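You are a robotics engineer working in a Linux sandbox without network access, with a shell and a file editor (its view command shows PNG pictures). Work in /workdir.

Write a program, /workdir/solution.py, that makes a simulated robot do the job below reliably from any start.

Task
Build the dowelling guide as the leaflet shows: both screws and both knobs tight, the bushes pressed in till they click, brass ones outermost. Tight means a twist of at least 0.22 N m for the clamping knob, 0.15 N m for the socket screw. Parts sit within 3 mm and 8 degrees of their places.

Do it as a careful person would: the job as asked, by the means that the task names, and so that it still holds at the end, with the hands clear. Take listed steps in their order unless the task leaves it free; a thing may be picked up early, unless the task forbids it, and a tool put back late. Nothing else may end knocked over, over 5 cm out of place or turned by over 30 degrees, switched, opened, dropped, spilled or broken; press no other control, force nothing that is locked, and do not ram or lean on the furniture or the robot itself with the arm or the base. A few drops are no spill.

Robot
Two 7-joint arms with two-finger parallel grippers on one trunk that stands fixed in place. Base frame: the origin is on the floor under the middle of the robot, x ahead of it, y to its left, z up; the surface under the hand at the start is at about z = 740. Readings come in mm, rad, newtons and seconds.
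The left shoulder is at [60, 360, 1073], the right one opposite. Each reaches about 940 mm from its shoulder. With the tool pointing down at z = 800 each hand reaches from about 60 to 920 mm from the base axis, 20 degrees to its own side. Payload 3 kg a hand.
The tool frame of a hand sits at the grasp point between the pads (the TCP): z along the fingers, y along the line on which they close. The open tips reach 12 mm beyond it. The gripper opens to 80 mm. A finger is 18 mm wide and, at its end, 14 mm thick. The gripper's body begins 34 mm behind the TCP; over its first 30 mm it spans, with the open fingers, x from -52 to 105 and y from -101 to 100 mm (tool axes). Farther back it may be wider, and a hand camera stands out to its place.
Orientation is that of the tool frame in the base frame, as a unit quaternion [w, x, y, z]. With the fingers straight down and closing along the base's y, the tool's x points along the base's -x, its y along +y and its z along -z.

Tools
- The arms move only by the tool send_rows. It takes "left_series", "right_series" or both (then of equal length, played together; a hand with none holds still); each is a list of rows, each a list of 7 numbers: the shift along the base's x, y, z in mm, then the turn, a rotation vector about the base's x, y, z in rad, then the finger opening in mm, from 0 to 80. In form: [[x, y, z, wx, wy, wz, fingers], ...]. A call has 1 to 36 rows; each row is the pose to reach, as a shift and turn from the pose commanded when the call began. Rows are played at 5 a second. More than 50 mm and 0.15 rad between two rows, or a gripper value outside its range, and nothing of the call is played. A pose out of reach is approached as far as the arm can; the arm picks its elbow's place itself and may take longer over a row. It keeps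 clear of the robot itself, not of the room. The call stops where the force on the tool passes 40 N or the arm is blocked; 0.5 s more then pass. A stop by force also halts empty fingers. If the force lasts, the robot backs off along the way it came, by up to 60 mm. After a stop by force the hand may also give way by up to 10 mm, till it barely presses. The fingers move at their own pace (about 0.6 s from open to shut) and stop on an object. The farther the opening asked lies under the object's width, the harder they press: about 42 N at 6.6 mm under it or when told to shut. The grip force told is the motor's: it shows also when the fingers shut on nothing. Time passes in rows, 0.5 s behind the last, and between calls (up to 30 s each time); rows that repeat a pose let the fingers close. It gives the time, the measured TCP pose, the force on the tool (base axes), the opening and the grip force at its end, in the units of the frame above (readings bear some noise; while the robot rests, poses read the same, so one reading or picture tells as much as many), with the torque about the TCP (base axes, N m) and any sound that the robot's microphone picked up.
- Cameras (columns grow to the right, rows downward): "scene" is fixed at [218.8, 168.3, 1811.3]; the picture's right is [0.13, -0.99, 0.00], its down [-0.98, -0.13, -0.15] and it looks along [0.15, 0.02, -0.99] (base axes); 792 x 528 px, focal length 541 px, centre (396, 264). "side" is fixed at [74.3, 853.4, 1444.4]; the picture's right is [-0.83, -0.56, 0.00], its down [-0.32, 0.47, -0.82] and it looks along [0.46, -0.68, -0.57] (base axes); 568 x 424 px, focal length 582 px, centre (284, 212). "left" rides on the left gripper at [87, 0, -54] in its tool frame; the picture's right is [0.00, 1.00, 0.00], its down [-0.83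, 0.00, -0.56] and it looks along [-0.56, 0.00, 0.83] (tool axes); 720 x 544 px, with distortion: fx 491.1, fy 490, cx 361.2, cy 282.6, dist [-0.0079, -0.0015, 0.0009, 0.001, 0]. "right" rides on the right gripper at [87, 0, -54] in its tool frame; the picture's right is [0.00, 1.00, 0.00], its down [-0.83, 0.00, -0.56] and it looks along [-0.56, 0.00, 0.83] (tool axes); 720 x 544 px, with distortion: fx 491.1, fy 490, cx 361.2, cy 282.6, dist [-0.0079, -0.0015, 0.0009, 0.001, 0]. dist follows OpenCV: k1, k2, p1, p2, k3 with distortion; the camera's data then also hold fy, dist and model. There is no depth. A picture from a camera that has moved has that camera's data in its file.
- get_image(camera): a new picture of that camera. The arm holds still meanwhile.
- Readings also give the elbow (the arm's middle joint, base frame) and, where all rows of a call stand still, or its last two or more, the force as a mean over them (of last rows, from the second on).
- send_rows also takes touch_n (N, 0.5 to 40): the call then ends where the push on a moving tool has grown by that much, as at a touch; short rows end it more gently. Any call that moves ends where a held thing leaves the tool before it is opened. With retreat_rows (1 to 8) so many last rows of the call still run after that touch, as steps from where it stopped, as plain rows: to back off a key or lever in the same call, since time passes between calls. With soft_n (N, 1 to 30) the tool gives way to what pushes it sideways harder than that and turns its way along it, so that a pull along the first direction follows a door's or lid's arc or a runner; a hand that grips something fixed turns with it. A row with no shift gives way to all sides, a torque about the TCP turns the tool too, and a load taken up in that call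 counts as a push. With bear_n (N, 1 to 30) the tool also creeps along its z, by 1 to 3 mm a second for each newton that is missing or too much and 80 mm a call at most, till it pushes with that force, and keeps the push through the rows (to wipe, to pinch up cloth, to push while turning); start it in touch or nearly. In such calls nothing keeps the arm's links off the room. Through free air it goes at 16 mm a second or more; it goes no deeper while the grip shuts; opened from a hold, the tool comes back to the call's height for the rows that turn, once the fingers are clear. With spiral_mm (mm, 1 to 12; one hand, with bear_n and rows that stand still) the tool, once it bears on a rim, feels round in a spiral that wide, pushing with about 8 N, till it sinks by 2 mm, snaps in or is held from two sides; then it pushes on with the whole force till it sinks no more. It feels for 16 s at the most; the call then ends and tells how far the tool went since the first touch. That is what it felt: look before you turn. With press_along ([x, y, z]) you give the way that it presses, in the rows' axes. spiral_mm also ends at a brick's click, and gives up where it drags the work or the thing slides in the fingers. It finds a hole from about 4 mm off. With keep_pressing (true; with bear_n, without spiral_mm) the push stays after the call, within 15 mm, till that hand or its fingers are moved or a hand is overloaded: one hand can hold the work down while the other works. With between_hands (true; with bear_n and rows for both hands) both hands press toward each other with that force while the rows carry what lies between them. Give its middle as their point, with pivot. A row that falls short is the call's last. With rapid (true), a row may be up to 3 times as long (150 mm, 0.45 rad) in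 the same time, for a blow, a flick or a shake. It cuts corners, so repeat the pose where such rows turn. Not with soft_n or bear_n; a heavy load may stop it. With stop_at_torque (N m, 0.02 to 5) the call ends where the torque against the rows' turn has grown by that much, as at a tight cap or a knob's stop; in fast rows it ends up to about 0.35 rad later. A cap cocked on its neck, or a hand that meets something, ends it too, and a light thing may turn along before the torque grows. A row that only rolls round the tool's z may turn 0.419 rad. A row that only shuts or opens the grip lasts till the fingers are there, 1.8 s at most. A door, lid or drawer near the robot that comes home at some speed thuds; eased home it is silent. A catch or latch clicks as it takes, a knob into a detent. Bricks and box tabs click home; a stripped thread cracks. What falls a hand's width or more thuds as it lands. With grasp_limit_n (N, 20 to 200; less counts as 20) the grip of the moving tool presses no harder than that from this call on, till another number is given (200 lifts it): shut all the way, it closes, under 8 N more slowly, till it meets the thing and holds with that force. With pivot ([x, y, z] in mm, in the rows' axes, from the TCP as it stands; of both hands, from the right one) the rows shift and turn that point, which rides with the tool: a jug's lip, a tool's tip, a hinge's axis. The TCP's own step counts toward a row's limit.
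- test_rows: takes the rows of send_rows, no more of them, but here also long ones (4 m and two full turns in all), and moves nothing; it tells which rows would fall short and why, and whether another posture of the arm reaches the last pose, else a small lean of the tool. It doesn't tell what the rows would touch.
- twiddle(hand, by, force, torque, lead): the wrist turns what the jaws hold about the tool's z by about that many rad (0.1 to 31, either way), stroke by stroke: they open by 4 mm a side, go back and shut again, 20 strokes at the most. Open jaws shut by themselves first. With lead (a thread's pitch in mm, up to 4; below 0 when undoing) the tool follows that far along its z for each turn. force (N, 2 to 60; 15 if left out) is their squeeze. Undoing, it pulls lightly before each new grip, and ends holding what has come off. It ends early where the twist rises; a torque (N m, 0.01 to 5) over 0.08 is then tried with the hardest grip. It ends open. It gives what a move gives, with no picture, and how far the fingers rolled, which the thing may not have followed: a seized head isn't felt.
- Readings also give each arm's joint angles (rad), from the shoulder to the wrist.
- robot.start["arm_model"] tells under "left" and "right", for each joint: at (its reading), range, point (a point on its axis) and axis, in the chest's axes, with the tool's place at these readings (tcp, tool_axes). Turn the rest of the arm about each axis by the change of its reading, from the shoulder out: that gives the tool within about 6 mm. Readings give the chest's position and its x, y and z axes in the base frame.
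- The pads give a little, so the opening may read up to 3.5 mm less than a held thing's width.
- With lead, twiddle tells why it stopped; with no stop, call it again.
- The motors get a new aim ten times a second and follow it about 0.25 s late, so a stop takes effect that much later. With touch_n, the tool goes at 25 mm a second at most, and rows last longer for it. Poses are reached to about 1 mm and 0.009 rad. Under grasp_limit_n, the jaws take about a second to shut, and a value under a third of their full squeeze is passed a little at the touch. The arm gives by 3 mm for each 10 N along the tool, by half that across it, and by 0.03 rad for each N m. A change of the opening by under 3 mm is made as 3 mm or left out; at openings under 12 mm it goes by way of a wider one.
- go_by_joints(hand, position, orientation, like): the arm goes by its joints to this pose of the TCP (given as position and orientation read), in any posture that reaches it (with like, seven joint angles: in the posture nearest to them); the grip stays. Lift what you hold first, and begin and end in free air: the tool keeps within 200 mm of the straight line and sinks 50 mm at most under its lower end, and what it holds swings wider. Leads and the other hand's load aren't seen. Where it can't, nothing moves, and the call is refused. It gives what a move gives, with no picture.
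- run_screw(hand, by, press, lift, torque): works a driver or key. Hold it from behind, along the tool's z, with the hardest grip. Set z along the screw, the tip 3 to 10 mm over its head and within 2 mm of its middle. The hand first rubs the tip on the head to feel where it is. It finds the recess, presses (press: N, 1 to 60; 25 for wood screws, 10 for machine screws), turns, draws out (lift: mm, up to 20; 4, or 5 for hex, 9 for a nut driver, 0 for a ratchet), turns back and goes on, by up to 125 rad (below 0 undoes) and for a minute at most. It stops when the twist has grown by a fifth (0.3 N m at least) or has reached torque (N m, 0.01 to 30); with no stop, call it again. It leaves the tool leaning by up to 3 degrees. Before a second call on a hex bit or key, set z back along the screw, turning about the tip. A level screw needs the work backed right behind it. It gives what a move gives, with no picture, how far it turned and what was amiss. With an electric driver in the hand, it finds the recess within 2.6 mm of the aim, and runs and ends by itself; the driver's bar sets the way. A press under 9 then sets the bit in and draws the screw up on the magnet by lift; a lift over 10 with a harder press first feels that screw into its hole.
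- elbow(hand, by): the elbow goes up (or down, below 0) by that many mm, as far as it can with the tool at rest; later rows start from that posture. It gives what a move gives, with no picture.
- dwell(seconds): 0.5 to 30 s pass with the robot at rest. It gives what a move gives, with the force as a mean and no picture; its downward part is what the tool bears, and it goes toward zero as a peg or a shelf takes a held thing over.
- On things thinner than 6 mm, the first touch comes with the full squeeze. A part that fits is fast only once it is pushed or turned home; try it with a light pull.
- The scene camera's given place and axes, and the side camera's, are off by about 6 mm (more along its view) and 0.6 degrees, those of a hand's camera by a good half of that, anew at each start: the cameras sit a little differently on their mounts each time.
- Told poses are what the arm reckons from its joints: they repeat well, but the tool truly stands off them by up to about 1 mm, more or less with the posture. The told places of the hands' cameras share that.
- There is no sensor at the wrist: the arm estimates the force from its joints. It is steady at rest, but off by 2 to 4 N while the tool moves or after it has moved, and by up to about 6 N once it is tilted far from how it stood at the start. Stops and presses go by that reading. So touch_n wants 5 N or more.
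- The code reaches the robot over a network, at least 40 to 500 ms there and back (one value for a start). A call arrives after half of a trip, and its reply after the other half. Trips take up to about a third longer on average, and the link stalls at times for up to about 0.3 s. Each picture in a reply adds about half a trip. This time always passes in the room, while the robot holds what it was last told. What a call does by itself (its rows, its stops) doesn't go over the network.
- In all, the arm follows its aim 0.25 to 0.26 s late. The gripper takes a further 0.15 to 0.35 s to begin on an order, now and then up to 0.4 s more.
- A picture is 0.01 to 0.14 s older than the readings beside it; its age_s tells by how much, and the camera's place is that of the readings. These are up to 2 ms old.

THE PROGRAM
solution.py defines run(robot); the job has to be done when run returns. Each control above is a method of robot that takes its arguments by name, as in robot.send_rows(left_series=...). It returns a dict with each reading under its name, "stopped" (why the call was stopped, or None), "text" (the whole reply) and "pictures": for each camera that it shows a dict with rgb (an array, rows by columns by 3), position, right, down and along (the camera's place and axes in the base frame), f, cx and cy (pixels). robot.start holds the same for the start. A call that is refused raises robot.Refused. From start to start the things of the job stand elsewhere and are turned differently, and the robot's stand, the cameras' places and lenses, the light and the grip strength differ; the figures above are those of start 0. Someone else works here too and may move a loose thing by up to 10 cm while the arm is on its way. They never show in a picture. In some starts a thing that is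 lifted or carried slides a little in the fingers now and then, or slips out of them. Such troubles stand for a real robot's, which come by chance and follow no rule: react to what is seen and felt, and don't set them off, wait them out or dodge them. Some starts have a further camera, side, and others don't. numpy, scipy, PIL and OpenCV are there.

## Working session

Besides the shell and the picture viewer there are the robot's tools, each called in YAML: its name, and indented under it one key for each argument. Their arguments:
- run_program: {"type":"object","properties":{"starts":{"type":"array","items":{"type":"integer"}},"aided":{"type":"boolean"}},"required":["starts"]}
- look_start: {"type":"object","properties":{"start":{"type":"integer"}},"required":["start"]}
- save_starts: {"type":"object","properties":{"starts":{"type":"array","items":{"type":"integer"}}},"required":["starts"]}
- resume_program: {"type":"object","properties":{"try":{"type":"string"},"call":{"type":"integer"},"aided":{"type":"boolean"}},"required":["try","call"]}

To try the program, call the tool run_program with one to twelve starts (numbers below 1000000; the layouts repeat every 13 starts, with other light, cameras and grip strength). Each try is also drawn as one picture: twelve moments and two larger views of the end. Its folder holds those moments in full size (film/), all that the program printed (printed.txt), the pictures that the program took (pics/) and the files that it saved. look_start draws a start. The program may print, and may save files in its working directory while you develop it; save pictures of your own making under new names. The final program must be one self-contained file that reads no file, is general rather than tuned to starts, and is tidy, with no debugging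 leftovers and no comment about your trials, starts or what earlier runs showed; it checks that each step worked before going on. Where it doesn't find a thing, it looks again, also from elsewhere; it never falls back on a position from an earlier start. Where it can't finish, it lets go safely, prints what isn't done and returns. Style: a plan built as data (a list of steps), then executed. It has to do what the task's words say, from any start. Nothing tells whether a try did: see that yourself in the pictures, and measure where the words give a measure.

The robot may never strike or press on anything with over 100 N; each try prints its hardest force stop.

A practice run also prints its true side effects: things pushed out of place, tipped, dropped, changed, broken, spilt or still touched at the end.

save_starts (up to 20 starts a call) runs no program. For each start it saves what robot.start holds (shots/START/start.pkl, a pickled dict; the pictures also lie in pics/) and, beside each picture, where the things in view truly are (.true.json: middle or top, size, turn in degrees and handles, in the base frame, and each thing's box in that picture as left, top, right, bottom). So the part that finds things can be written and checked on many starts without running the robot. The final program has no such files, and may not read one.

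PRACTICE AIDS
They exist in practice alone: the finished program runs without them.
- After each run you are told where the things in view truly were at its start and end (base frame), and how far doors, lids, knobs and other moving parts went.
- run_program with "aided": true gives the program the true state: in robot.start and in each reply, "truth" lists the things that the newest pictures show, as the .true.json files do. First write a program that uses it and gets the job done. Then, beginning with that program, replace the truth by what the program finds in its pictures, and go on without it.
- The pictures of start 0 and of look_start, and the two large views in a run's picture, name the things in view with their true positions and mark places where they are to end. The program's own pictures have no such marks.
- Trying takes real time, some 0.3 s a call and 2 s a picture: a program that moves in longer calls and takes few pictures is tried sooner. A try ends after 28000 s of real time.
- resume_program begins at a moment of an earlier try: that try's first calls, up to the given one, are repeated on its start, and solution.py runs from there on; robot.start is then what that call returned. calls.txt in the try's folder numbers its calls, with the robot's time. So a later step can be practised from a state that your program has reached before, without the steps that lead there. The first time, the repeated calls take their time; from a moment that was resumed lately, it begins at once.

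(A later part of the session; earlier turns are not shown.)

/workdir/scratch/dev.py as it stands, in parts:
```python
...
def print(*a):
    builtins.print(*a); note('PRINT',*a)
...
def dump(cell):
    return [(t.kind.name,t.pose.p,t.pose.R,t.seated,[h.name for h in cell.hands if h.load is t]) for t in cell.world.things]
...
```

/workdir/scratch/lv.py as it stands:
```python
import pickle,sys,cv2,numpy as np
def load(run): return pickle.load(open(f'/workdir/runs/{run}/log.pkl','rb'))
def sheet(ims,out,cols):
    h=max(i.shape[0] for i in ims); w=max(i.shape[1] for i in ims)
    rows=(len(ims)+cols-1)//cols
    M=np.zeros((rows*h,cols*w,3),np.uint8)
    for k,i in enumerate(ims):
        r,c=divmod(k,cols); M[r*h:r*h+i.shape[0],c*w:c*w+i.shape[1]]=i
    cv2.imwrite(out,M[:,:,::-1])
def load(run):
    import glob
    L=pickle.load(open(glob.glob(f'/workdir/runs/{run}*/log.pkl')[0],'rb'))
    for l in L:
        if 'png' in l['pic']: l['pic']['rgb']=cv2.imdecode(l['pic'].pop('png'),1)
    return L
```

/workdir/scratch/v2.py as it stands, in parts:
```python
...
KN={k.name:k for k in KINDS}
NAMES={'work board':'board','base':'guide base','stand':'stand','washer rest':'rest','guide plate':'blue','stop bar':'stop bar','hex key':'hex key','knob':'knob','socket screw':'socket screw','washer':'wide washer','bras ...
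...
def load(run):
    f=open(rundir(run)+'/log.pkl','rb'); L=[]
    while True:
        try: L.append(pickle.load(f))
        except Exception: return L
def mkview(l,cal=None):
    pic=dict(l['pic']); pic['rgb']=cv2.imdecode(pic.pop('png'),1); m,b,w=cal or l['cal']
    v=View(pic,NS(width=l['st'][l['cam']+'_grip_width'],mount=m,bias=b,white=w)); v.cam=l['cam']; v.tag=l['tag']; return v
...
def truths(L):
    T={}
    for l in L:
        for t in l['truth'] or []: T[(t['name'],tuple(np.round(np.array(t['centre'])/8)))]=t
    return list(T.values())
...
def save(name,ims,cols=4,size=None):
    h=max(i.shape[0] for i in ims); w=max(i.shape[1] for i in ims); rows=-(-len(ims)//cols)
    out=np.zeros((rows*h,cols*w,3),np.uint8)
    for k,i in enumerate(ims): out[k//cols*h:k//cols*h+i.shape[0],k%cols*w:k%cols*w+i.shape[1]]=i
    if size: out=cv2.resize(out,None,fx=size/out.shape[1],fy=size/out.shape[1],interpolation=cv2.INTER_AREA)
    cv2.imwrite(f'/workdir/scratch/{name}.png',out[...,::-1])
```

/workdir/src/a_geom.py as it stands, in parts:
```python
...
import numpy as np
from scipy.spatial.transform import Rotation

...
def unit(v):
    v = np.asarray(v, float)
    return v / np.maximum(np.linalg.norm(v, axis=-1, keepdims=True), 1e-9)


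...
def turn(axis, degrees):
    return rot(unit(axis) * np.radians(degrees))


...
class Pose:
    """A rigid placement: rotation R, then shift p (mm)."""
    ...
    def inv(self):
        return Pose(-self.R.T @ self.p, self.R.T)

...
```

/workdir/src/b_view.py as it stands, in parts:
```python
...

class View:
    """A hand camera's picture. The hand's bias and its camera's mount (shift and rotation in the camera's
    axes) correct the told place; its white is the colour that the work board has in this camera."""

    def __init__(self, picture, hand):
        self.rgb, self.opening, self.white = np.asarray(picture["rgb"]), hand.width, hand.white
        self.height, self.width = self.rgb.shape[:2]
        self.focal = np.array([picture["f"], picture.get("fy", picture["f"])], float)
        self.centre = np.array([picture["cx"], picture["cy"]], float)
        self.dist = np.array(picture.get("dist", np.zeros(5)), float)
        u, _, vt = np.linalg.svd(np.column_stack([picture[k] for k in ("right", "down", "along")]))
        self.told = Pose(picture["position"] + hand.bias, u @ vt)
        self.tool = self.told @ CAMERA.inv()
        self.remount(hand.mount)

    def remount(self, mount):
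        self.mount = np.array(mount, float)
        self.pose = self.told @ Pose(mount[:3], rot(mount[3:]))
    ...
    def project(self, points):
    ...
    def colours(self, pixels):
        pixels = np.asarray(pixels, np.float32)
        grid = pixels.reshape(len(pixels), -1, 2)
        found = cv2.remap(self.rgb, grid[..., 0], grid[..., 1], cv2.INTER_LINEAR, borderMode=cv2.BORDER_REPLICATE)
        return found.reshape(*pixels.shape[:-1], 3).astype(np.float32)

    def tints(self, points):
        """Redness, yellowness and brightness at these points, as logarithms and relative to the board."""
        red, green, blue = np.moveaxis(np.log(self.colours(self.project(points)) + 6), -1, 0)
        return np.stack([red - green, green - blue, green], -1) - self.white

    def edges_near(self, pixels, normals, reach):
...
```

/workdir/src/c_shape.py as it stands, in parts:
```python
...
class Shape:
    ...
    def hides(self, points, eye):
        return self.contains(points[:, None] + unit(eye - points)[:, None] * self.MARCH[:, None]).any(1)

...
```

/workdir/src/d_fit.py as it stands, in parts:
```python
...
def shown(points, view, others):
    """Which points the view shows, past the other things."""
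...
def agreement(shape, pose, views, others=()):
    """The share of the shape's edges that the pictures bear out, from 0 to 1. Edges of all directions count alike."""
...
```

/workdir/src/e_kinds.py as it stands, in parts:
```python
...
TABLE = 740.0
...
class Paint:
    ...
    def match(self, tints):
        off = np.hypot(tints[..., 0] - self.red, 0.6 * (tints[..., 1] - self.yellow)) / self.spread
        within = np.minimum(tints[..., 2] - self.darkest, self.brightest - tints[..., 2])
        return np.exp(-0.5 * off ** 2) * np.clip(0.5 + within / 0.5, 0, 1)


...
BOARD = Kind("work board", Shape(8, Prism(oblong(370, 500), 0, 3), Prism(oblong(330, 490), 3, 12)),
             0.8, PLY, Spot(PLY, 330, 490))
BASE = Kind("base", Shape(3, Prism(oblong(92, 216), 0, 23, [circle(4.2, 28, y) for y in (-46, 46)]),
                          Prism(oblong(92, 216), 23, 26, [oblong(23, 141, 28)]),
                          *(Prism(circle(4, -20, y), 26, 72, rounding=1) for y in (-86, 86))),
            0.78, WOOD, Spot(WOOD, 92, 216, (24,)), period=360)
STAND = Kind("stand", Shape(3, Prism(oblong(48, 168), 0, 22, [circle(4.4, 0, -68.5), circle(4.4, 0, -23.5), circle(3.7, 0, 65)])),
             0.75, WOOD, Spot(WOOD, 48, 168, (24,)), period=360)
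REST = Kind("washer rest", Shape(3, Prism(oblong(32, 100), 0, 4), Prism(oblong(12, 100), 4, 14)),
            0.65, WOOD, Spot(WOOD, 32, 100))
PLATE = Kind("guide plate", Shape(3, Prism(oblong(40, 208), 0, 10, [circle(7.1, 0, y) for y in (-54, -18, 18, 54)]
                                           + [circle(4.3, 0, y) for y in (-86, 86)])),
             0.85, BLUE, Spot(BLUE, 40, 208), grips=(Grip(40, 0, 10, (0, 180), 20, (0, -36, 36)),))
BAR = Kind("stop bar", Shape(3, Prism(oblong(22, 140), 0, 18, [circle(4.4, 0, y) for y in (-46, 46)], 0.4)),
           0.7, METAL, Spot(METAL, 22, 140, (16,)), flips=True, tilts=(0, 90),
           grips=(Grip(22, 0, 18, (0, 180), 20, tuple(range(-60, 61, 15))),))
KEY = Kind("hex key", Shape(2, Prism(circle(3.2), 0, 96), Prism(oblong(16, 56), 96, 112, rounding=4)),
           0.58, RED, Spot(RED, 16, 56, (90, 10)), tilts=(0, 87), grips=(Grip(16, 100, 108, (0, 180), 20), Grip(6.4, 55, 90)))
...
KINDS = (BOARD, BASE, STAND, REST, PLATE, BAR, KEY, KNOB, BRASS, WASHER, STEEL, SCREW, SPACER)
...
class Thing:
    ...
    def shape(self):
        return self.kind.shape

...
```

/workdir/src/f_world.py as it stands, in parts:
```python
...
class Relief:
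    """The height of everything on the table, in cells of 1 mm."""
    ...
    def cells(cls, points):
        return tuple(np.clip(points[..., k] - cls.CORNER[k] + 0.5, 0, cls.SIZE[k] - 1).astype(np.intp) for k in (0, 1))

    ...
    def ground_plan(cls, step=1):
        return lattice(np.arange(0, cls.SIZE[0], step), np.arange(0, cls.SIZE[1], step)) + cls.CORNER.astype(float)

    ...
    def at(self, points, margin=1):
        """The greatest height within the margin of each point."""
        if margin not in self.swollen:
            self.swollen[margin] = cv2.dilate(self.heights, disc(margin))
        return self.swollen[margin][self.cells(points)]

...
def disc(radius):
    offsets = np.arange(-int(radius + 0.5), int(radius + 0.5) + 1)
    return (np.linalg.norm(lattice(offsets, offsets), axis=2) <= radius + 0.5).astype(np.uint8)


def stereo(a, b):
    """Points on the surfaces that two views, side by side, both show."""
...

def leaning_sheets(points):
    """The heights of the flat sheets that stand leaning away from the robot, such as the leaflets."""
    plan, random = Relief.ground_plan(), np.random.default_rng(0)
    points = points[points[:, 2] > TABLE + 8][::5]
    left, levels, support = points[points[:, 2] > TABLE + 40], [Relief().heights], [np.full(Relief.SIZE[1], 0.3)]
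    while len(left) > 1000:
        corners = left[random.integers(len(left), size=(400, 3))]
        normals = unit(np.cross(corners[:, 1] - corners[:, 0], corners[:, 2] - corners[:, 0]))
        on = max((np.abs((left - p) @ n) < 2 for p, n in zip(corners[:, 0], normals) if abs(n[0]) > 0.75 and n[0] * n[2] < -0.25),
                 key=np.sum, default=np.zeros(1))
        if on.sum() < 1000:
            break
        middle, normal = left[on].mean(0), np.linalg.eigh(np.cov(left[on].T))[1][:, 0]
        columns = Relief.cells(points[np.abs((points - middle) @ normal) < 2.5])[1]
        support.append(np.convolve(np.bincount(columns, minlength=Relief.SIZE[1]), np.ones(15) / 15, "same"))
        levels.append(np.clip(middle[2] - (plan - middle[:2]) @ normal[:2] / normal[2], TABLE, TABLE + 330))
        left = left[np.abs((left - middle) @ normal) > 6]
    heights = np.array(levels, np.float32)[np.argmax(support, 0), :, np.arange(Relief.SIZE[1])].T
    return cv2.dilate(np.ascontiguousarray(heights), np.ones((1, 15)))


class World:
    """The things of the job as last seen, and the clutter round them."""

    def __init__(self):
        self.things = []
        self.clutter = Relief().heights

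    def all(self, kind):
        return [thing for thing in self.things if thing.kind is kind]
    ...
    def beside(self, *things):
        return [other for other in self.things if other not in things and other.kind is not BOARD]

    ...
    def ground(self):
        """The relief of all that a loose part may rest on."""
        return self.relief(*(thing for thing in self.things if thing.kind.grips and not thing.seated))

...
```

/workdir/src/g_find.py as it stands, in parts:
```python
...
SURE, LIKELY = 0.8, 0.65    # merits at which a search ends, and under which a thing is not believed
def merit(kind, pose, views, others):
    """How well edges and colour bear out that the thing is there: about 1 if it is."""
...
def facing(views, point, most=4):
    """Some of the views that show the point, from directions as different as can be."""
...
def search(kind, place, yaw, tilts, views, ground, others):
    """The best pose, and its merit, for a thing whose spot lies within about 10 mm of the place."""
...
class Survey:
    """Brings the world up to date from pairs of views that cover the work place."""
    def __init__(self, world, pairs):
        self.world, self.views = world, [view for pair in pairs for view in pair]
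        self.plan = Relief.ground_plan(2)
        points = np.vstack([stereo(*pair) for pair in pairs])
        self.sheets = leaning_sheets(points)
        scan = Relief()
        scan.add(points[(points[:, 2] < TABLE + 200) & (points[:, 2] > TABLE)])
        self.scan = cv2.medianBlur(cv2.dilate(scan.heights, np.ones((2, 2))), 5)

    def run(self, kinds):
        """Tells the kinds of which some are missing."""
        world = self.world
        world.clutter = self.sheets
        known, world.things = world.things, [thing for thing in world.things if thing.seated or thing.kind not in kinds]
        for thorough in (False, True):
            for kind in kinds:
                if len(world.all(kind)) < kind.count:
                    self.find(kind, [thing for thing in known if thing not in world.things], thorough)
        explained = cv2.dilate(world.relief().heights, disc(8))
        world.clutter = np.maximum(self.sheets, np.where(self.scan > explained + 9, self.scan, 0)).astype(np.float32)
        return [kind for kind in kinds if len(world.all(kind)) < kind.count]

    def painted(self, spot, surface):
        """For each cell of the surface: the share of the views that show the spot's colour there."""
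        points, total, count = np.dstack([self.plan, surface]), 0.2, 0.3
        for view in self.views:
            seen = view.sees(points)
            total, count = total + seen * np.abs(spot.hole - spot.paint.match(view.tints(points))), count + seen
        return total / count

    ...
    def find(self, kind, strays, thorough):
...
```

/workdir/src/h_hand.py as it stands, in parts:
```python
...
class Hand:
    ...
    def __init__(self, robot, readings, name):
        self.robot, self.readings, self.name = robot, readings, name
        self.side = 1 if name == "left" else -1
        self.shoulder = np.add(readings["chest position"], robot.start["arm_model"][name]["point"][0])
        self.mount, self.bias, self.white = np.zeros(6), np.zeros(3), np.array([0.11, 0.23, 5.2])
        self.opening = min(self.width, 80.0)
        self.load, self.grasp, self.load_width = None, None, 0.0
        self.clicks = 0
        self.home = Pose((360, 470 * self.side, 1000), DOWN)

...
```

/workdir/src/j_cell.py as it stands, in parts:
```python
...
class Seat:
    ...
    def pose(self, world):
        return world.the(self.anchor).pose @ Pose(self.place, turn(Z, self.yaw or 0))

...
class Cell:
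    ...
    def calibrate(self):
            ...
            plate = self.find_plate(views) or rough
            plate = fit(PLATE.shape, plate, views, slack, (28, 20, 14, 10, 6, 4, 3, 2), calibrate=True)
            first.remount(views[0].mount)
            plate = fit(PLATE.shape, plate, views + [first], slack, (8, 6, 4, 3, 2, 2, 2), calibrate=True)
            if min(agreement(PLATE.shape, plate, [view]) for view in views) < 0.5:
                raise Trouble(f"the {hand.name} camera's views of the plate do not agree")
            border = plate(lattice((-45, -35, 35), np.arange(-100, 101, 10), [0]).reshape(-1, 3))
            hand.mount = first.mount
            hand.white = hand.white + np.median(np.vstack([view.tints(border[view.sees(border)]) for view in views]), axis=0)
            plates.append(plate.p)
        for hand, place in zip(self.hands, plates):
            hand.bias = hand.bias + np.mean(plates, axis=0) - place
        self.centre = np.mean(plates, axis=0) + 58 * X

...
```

```bash
cd /workdir; python3 - <<'E'
p='src/b_view.py'; s=open(p).read()
s=s.replace('''        """Redness, yellowness and brightness at these points, as logarithms and relative to the board."""
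        red, green, blue = np.moveaxis(np.log(self.colours(self.project(points)) + 6), -1, 0)
        return np.stack([red - green, green - blue, green], -1) - self.white
''','''        """At these points, as logarithms: redness and yellowness against the board's, brightness against that around."""
        pixels = self.project(points)
        red, green, blue = np.moveaxis(np.log(self.colours(pixels) + 6), -1, 0)
        return np.stack([red - green - self.white[0], green - blue - self.white[1], green - sampled(self.light, pixels / 16)], -1)
''')
s=s.replace('''        pixels = np.asarray(pixels, np.float32)
        grid = pixels.reshape(len(pixels), -1, 2)
        found = cv2.remap(self.rgb, grid[..., 0], grid[..., 1], cv2.INTER_LINEAR, borderMode=cv2.BORDER_REPLICATE)
        return found.reshape(*pixels.shape[:-1], 3).astype(np.float32)
''','''        return sampled(self.rgb, pixels)
''')
s=s.replace('''class View:''','''def sampled(image, pixels):
    grid = np.asarray(pixels, np.float32).reshape(len(pixels), -1, 2)
    found = cv2.remap(image, grid[..., 0], grid[..., 1], cv2.INTER_LINEAR, borderMode=cv2.BORDER_REPLICATE)
    return found.reshape(*pixels.shape[:-1], *image.shape[2:]).astype(np.float32)


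class View:''')
s=s.replace('''        self.remount(hand.mount)
''','''        self.remount(hand.mount)
        coarse = np.log(cv2.blur(self.rgb[..., 1], (8, 8))[::16, ::16] + np.float32(6))
        self.light = np.maximum(ndimage.percentile_filter(coarse, 75, 11), np.percentile(coarse, 75) - 0.4)
''')
open(p,'w').write(s)
p='src/a_geom.py'; s=open(p).read()
s=s.replace("from scipy.spatial","from scipy import ndimage\nfrom scipy.spatial"); open(p,'w').write(s)
p='src/h_hand.py'; s=open(p).read()
s=s.replace("np.array([0.11, 0.23, 5.2])","np.array([0.11, 0.23])"); open(p,'w').write(s)
p='src/j_cell.py'; s=open(p).read()
s=s.replace("for view in views]), axis=0)\n            plates","for view in views]), axis=0)[:2]\n            plates"); open(p,'w').write(s)

p='src/f_world.py'; s=open(p).read()
a=s.index('def leaning_sheets'); b=s.index('class World')
s=s[:a]+'''def consensus(clouds):
    """The heights on which most of the clouds of points agree, specks left out."""
    layers = np.full((len(clouds), Relief.SIZE[0] // 2, Relief.SIZE[1] // 2), np.nan, np.float32)
    for layer, points in zip(layers, clouds):
        points = points[(points[:, 2] > TABLE - 12) & (points[:, 2] < TABLE + 330)]
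        np.fmax.at(layer, tuple(cell // 2 for cell in Relief.cells(points)), points[:, 2].astype(np.float32))
    middle = np.maximum(np.isfinite(layers).sum(0) - 1, 0) // 2
    heights = np.nan_to_num(np.take_along_axis(np.sort(layers, 0), middle[None], 0)[0], nan=TABLE)
    return cv2.morphologyEx(cv2.medianBlur(heights, 3), cv2.MORPH_OPEN, disc(2)).repeat(2, 0).repeat(2, 1)


def leaning_sheets(points):
    """The heights of the flat sheets that stand leaning away from the robot, such as the leaflets."""
    plan, random, heights = Relief.ground_plan(), np.random.default_rng(0), Relief().heights
    left = points[points[:, 2] > TABLE + 50][::10]
    while len(left) > 2000:
        corners = left[random.integers(len(left), size=(400, 3))]
        normals = unit(np.cross(corners[:, 1] - corners[:, 0], corners[:, 2] - corners[:, 0]))
        on = max((np.abs((left - p) @ n) < 3 for p, n in zip(corners[:, 0], normals) if abs(n[0]) > 0.75 and n[0] * n[2] < -0.25),
                 key=np.sum, default=np.zeros(1))
        if on.sum() < 2000:
            break
        middle, normal = left[on].mean(0), np.linalg.eigh(np.cov(left[on].T))[1][:, 0]
        density = ndimage.uniform_filter(np.bincount(Relief.cells(left[on])[1], minlength=Relief.SIZE[1]) * 1.0, 30)
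        stretches = ndimage.label(density > 0.2 * density.max())[0]
        span = ndimage.binary_dilation(stretches == stretches[density.argmax()], iterations=8)
        heights = np.maximum(heights, span * np.minimum(middle[2] - (plan - middle[:2]) @ normal[:2] / normal[2], TABLE + 330))
        left = left[~span[Relief.cells(left)[1]]]
    return heights.astype(np.float32)


'''+s[b:]
open(p,'w').write(s)
p='src/g_find.py'; s=open(p).read()
a=s.index("        points = np.vstack([stereo(*pair)"); b=s.index("    def run(self")
s=s[:a]+'''        clouds = [stereo(*pair) for pair in pairs]
        self.scan, points = consensus(clouds), np.vstack(clouds)
        self.sheets = leaning_sheets(points[np.abs(Relief(self.scan).at(points, 0) - points[:, 2]) < 12])

'''+s[b:]
open(p,'w').write(s)
E
cat >> scratch/v2.py <<'E'
def relimg(h):
    im=cv2.applyColorMap(np.clip((h-740)*3,0,255).astype(np.uint8),cv2.COLORMAP_TURBO)[...,::-1]
    return im[100:800,100:1200][::-1,::-1]
def pairsof(run,k):
    L=load(run); V=[mkview(l) for l in L if l['tag']=='photograph'][16*k:16*k+16]
    return L,list(zip(V[::2],V[1::2]))
E
cat > scratch/u3.py <<'E'
exec(open('/workdir/scratch/v2.py').read())
ims=[]
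for st in range(14,26):
  for k in (0,):
    L,P=pairsof(f'021_start{st}',k); t=time.process_time()
    S=Survey(World(),P); print(st,time.process_time()-t)
    ims+=[np.where(S.sheets[100:800,100:1200][::-1,::-1,None]>740,relimg(S.sheets)//2+relimg(S.scan)//2,relimg(S.scan))]
save('o',ims,3,1800)
save('o2',[v.rgb for p in P for v in p[:1]],4,1600)
E
python3 scratch/u3.py
```

```text
14 2.491269522
15 2.4278787459999998
16 2.3305068030000005
17 2.391378531999999
18 2.441730811000001
19 2.3794563039999996
20 2.376755626999998
21 2.6678527129999985
22 2.367347988999999
23 2.330007804000001
24 2.2357004489999994
25 2.325813635000003
```

View /workdir/scratch/o.png

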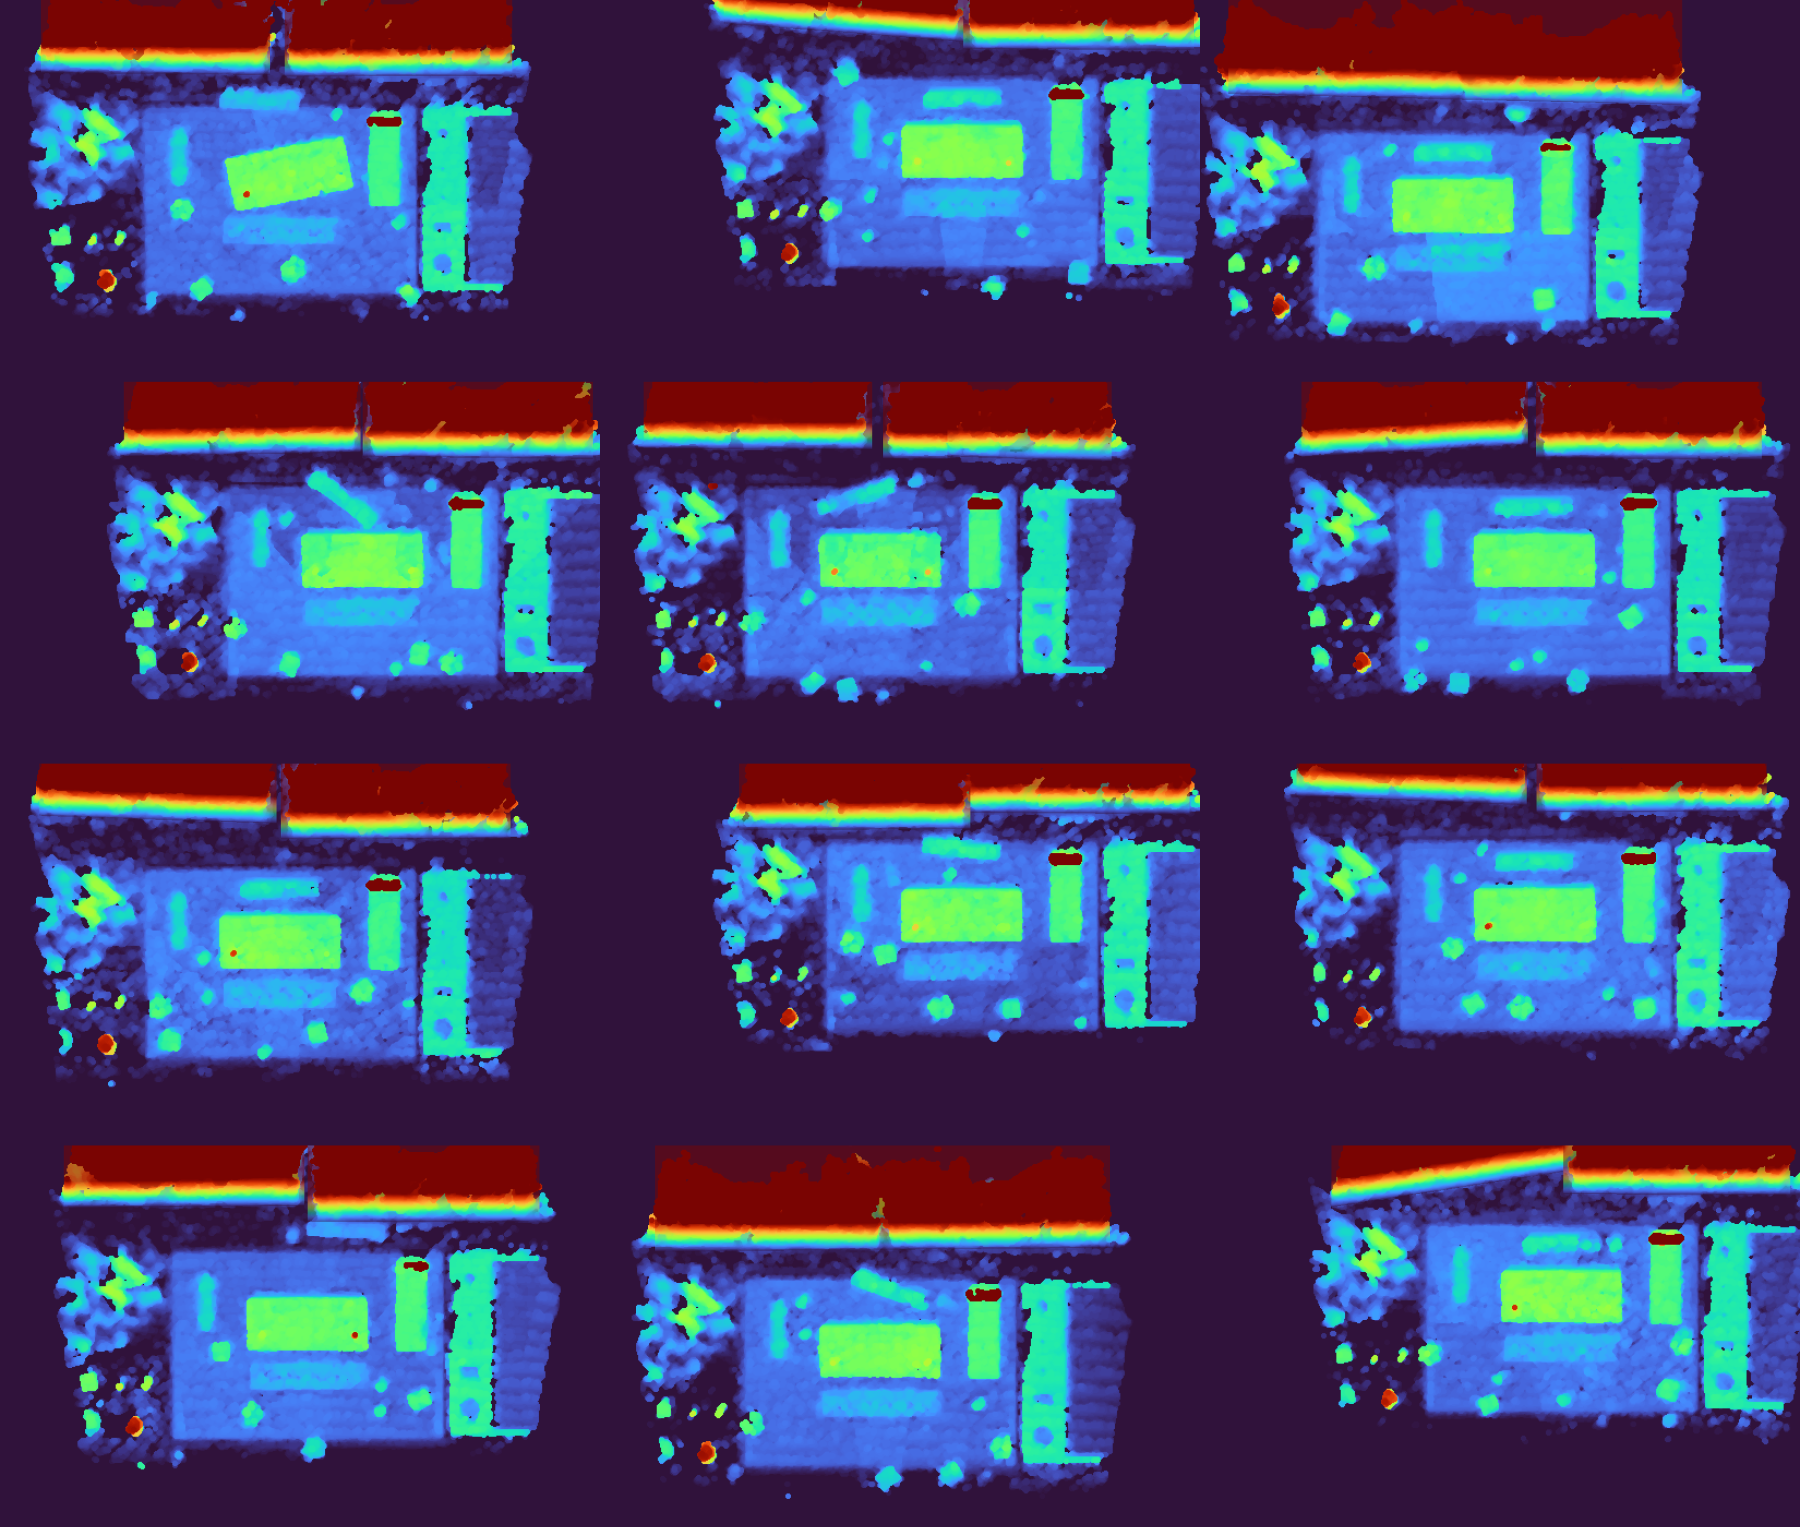

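look_start:
  start: 14

```text
t: 0.0
left_position: [423.9, 370.9, 1042.2]
left_orientation: [0.0, 0.0, 1.0, 0.0]
left_force: [0.0, 0.0, 0.0]
left_torque: [0.0, 0.0, 0.0]
left_grip_width: 80.0
left_finger_force: 0.1
left_joint angles: [-0.094, -0.541, 0.063, 2.679, 0.038, 1.004, -0.061]
left_elbow: [-30.8, 345.9, 1386.1]
right_position: [539.4, -3.5, 1086.9]
right_orientation: [0.0, 0.0, 1.0, 0.0]
right_force: [0.0, 0.0, 0.0]
right_torque: [0.0, 0.0, 0.0]
right_grip_width: 80.0
right_finger_force: 0.0
right_joint angles: [0.546, 0.138, 0.098, 1.852, -0.014, 1.152, 0.649]
right_elbow: [162.0, -288.1, 1375.1]
chest position: [-0.1, 0.1, 1072.8]
chest axes: [[1.0, 0.0, 0.0], [0.0, 1.0, 0.0], [0.0, 0.0, 1.0]]
pictures: runs/022_start14/pics/000_scene.png, runs/022_start14/pics/000_right.png, runs/022_start14/pics/000_left.png, runs/022_start14/pics/000_side.png
```

```bash
cd /workdir; python3 - <<'E'
import json,glob
for k in range(13):
    for f in glob.glob(f'shots/{k}/pics/*scene*.true.json'):
        T=json.load(open(f))
        T=T if isinstance(T,list) else T.get('things',T)
        print(k,[(t['name'][:14],t.get('centre') or t.get('middle'),t.get('yaw')) for t in T if 'base' in t['name'] or 'blue' in t['name']])
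E
ls shots
```

```text
0 [('dowelling guid', [481.0, 115.0, 788.0], -90.0), ('blue guide pla', [382.0, 115.0, 757.0], -90.0)]
1 [('dowelling guid', [539.0, 47.0, 788.0], -79.0), ('blue guide pla', [432.0, 65.0, 757.0], -90.0)]
2 [('dowelling guid', [581.0, -85.0, 788.0], -90.0), ('blue guide pla', [482.0, -85.0, 757.0], -90.0)]
3 [('dowelling guid', [481.0, 115.0, 788.0], -90.0), ('blue guide pla', [382.0, 115.0, 757.0], -90.0)]
4 [('dowelling guid', [531.0, -85.0, 788.0], -90.0), ('blue guide pla', [432.0, -85.0, 757.0], -90.0)]
5 [('dowelling guid', [531.0, 65.0, 788.0], -90.0), ('blue guide pla', [432.0, 65.0, 757.0], -90.0)]
6 [('dowelling guid', [531.0, -35.0, 788.0], -90.0), ('blue guide pla', [432.0, -35.0, 757.0], -90.0)]
7 [('dowelling guid', [531.0, 65.0, 788.0], -90.0), ('blue guide pla', [432.0, 65.0, 757.0], -90.0)]
8 [('dowelling guid', [581.0, -85.0, 788.0], -90.0), ('blue guide pla', [482.0, -85.0, 757.0], -90.0)]
9 [('dowelling guid', [581.0, -35.0, 788.0], -90.0), ('blue guide pla', [482.0, -35.0, 757.0], -90.0)]
11 [('dowelling guid', [481.0, 65.0, 788.0], -90.0), ('blue guide pla', [382.0, 65.0, 757.0], -90.0)]
12 [('dowelling guid', [581.0, -85.0, 788.0], -90.0), ('blue guide pla', [482.0, -85.0, 757.0], -90.0)]
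0
1
10
11
12
2
3
4
5
6
7
8
9
```

View /workdir/runs/022_start14/pics/000_scene.png

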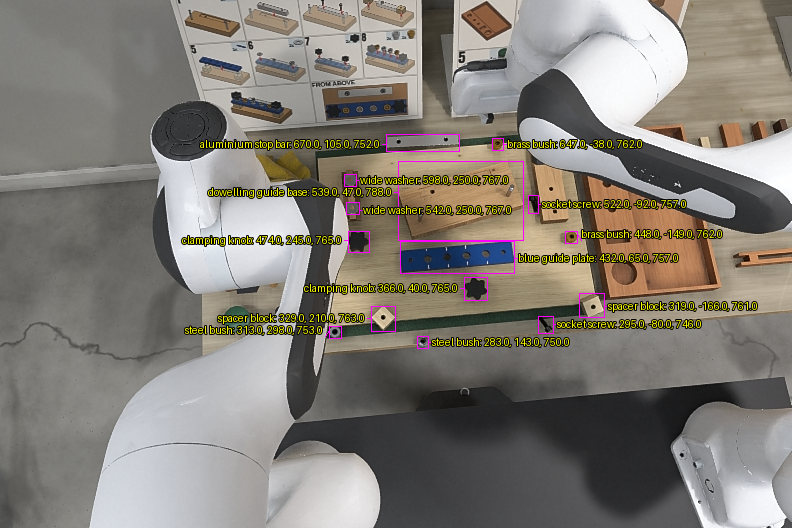

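```bash
cd /workdir; cat > scratch/u4.py <<'E'
exec(open('/workdir/scratch/v2.py').read())
L,P=pairsof('021_start14',0)
cv2.imwrite('scratch/o.png',np.hstack([P[5][0].rgb,P[1][0].rgb])[::-1,::-1,::-1])
E
python3 scratch/u4.py
```

```text
(no output)
```

View /workdir/scratch/o.png

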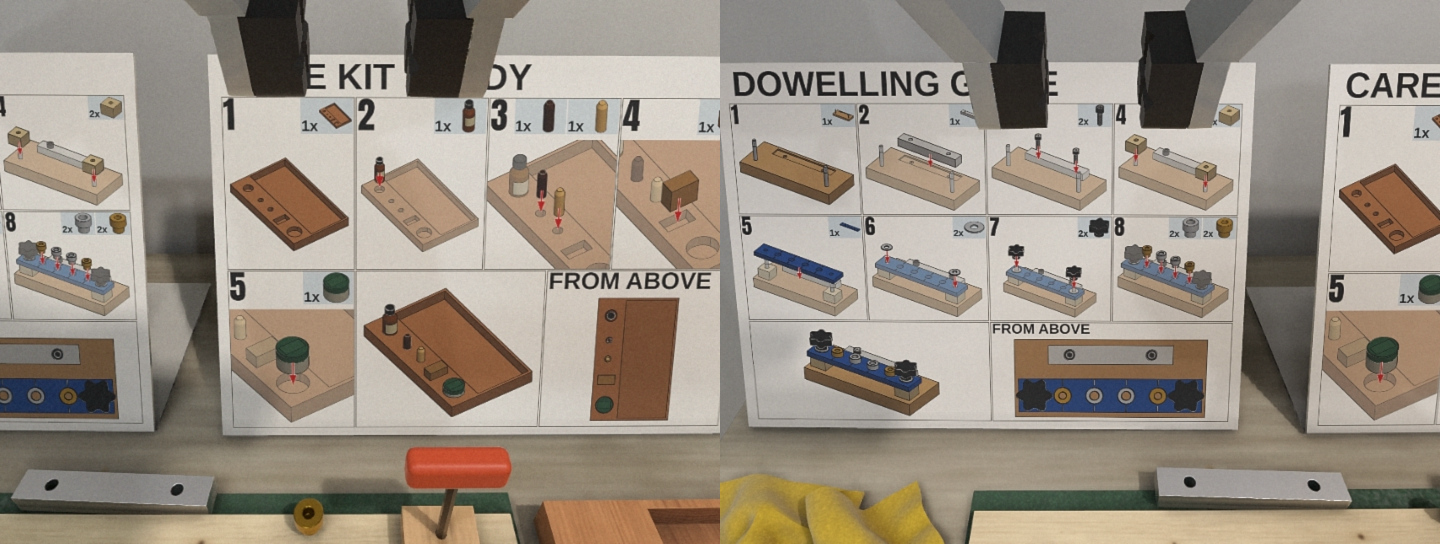

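```bash
cd /workdir; python3 - <<'E'
p='src/g_find.py'; s=open(p).read()
a=s.index("    def run(self"); b=s.index("    def painted")
s=s[:a]+'''    def run(self):
        """Keep what is still there, and search for the rest. Tells the doubtful finds of what stays missing."""
        world, doubts = self.world, []
        world.clutter = self.sheets
        for thing in sorted(world.things, key=lambda thing: KINDS.index(thing.kind)):
            if not (thing.seated or self.still_there(thing)):
                world.forget(thing)
        for thorough in (False, True):
            for kind in world.missing():
                doubts += self.find(kind, thorough) * thorough
        world.scan = self.scan
        return sorted(doubts, key=lambda doubt: -doubt[0])

    def still_there(self, thing):
        views, others = facing(self.views, thing.middle), self.world.beside(thing)
        return merit(thing.kind, thing.pose, views, others) > SURE

'''+s[b:]
open(p,'w').write(s)
E
sed -n 118,170p src/g_find.py | head -5; cat > scratch/u5.py <<'E'
# tint statistics of true things
exec(open('/workdir/scratch/v2.py').read())
import json
ST={}
for st in range(14,26):
    if st==23: continue
    L,P=pairsof(f'021_start{st}',0); V=[v for p in P for v in p]; T=truths(L)
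    w=World()
    b=[t for t in T if 'blue' in t['name']][0]['centre']
    w.things=[Thing(BOARD,Pose((b[0]+58,b[1],740))),Thing(STAND,Pose((b[0]+134,b[1]-191,752),turn(Z,-90))),Thing(REST,Pose((b[0]+138,b[1]+185,752),turn(Z,90)))]
    for t in T:
        for k in KINDS:
            if NAMES[k.name] in t['name'] and k not in (BOARD,STAND,REST):
                if k in (BASE,PLATE,BAR,KEY) or min(t['tilt'],180-t['tilt'])<3:
                    R=turn(Z,t['yaw']+90*(k in(BASE,PLATE,BAR,KEY)))@turn(Y,180*(t['tilt']>90))
                    w.things.append(Thing(k,Pose(t['centre']-R@k.shape.middle,R)))
                else:
                    m,p=search(k,np.array(t['centre']),0,[round(t['tilt'])],V,w.ground(),[]); w.things.append(Thing(k,p))
    for th in w.things:
        for v in facing(V,th.middle):
            s=th.shape.sample; pts=th.pose(s); sh=~th.shape.hides(s,th.pose.inv()(v.pose.p))&shown(pts,v,w.beside(th))
            if sh.sum()>10: ST.setdefault(th.kind.name,[]).append((st,v.tints(pts[sh]),agreement(th.shape,th.pose,[v],w.beside(th))))
pickle.dump(ST,open('scratch/tints.pkl','wb'))
for n,S in ST.items():
    M=np.array([np.median(t,0) for _,t,_ in S]); k=KN[n]
    print(f'{n:13s}',*(np.percentile(M[:,c],[3,25,50,75,97]) for c in range(3)),'match',np.percentile([k.paint.match(t).mean() for _,t,_ in S],[3,15,50]),'agr',np.percentile([a for *_,a in S],[10,50]))
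E
python3 scratch/u5.py
```

```text
        return merit(thing.kind, thing.pose, views, others) > SURE

    def painted(self, spot, surface):
        """For each cell of the surface: the share of the views that show the spot's colour there."""
        points, total, count = np.dstack([self.plan, surface]), 0.2, 0.3
work board    [-0.02 -0.   -0.    0.    0.01] [-0.01 -0.01 -0.    0.    0.01] [-0.11 -0.07 -0.04 -0.02 -0.  ] match [0.53 0.63 0.73] agr [0.6  0.82]
stand         [0.07 0.11 0.11 0.12 0.14] [0.07 0.08 0.1  0.11 0.14] [-0.1  -0.07 -0.05 -0.02 -0.  ] match [0.19 0.57 0.66] agr [0.34 0.47]
washer rest   [0.1  0.11 0.12 0.13 0.14] [0.07 0.08 0.1  0.11 0.11] [-0.57 -0.48 -0.39 -0.35 -0.3 ] match [0.44 0.54 0.6 ] agr [0.53 0.65]
base          [0.09 0.11 0.12 0.12 0.13] [0.07 0.09 0.1  0.11 0.12] [-0.24 -0.12 -0.08 -0.03 -0.02] match [0.59 0.66 0.75] agr [0.59 0.71]
stop bar      [-0.09 -0.07 -0.06 -0.04 -0.02] [-0.2  -0.16 -0.14 -0.12 -0.06] [-0.22 -0.06 -0.04 -0.01  0.04] match [0.38 0.43 0.48] agr [0.49 0.68]
guide plate   [-0.82 -0.8  -0.78 -0.77 -0.73] [-0.82 -0.81 -0.79 -0.78 -0.76] [-0.94 -0.88 -0.83 -0.79 -0.63] match [0.62 0.64 0.72] agr [0.69 0.84]
spacer        [-0.06 -0.01 -0.    0.01  0.02] [-0.05 -0.02 -0.01 -0.    0.03] [-0.47 -0.22 -0.06  0.03  0.11] match [0.49 0.71 0.82] agr [0.64 0.83]
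washer        [-0.07 -0.05 -0.04 -0.03 -0.01] [-0.19 -0.18 -0.16 -0.15 -0.12] [-0.55 -0.44 -0.39 -0.29 -0.1 ] match [0.41 0.43 0.47] agr [0.62 0.76]
knob          [-0.11 -0.08 -0.06 -0.04 -0.02] [-0.23 -0.21 -0.18 -0.14 -0.11] [-1.2  -1.14 -1.07 -0.92 -0.8 ] match [0.43 0.52 0.59] agr [0.63 0.74]
socket screw  [-0.1  -0.03  0.    0.02  0.05] [-0.13 -0.09 -0.03 -0.01  0.01] [-1.69 -1.45 -1.34 -1.15 -0.88] match [0.29 0.37 0.49] agr [0.68 0.75]
brass bush    [0.01 0.14 0.16 0.17 0.19] [0.23 0.56 0.63 0.68 0.75] [-0.8  -0.6  -0.55 -0.48 -0.3 ] match [0.24 0.49 0.58] agr [0.58 0.74]
steel bush    [-0.12 -0.08 -0.05 -0.03 -0.01] [-0.22 -0.19 -0.13 -0.09 -0.05] [-0.55 -0.45 -0.37 -0.3  -0.18] match [0.32 0.37 0.44] agr [0.49 0.65]
hex key       [0.54 0.65 0.66 0.69 0.71] [0.15 0.16 0.17 0.18 0.21] [-1.06 -0.76 -0.72 -0.7  -0.66] match [0.5  0.55 0.6 ] agr [0.25 0.32]
```

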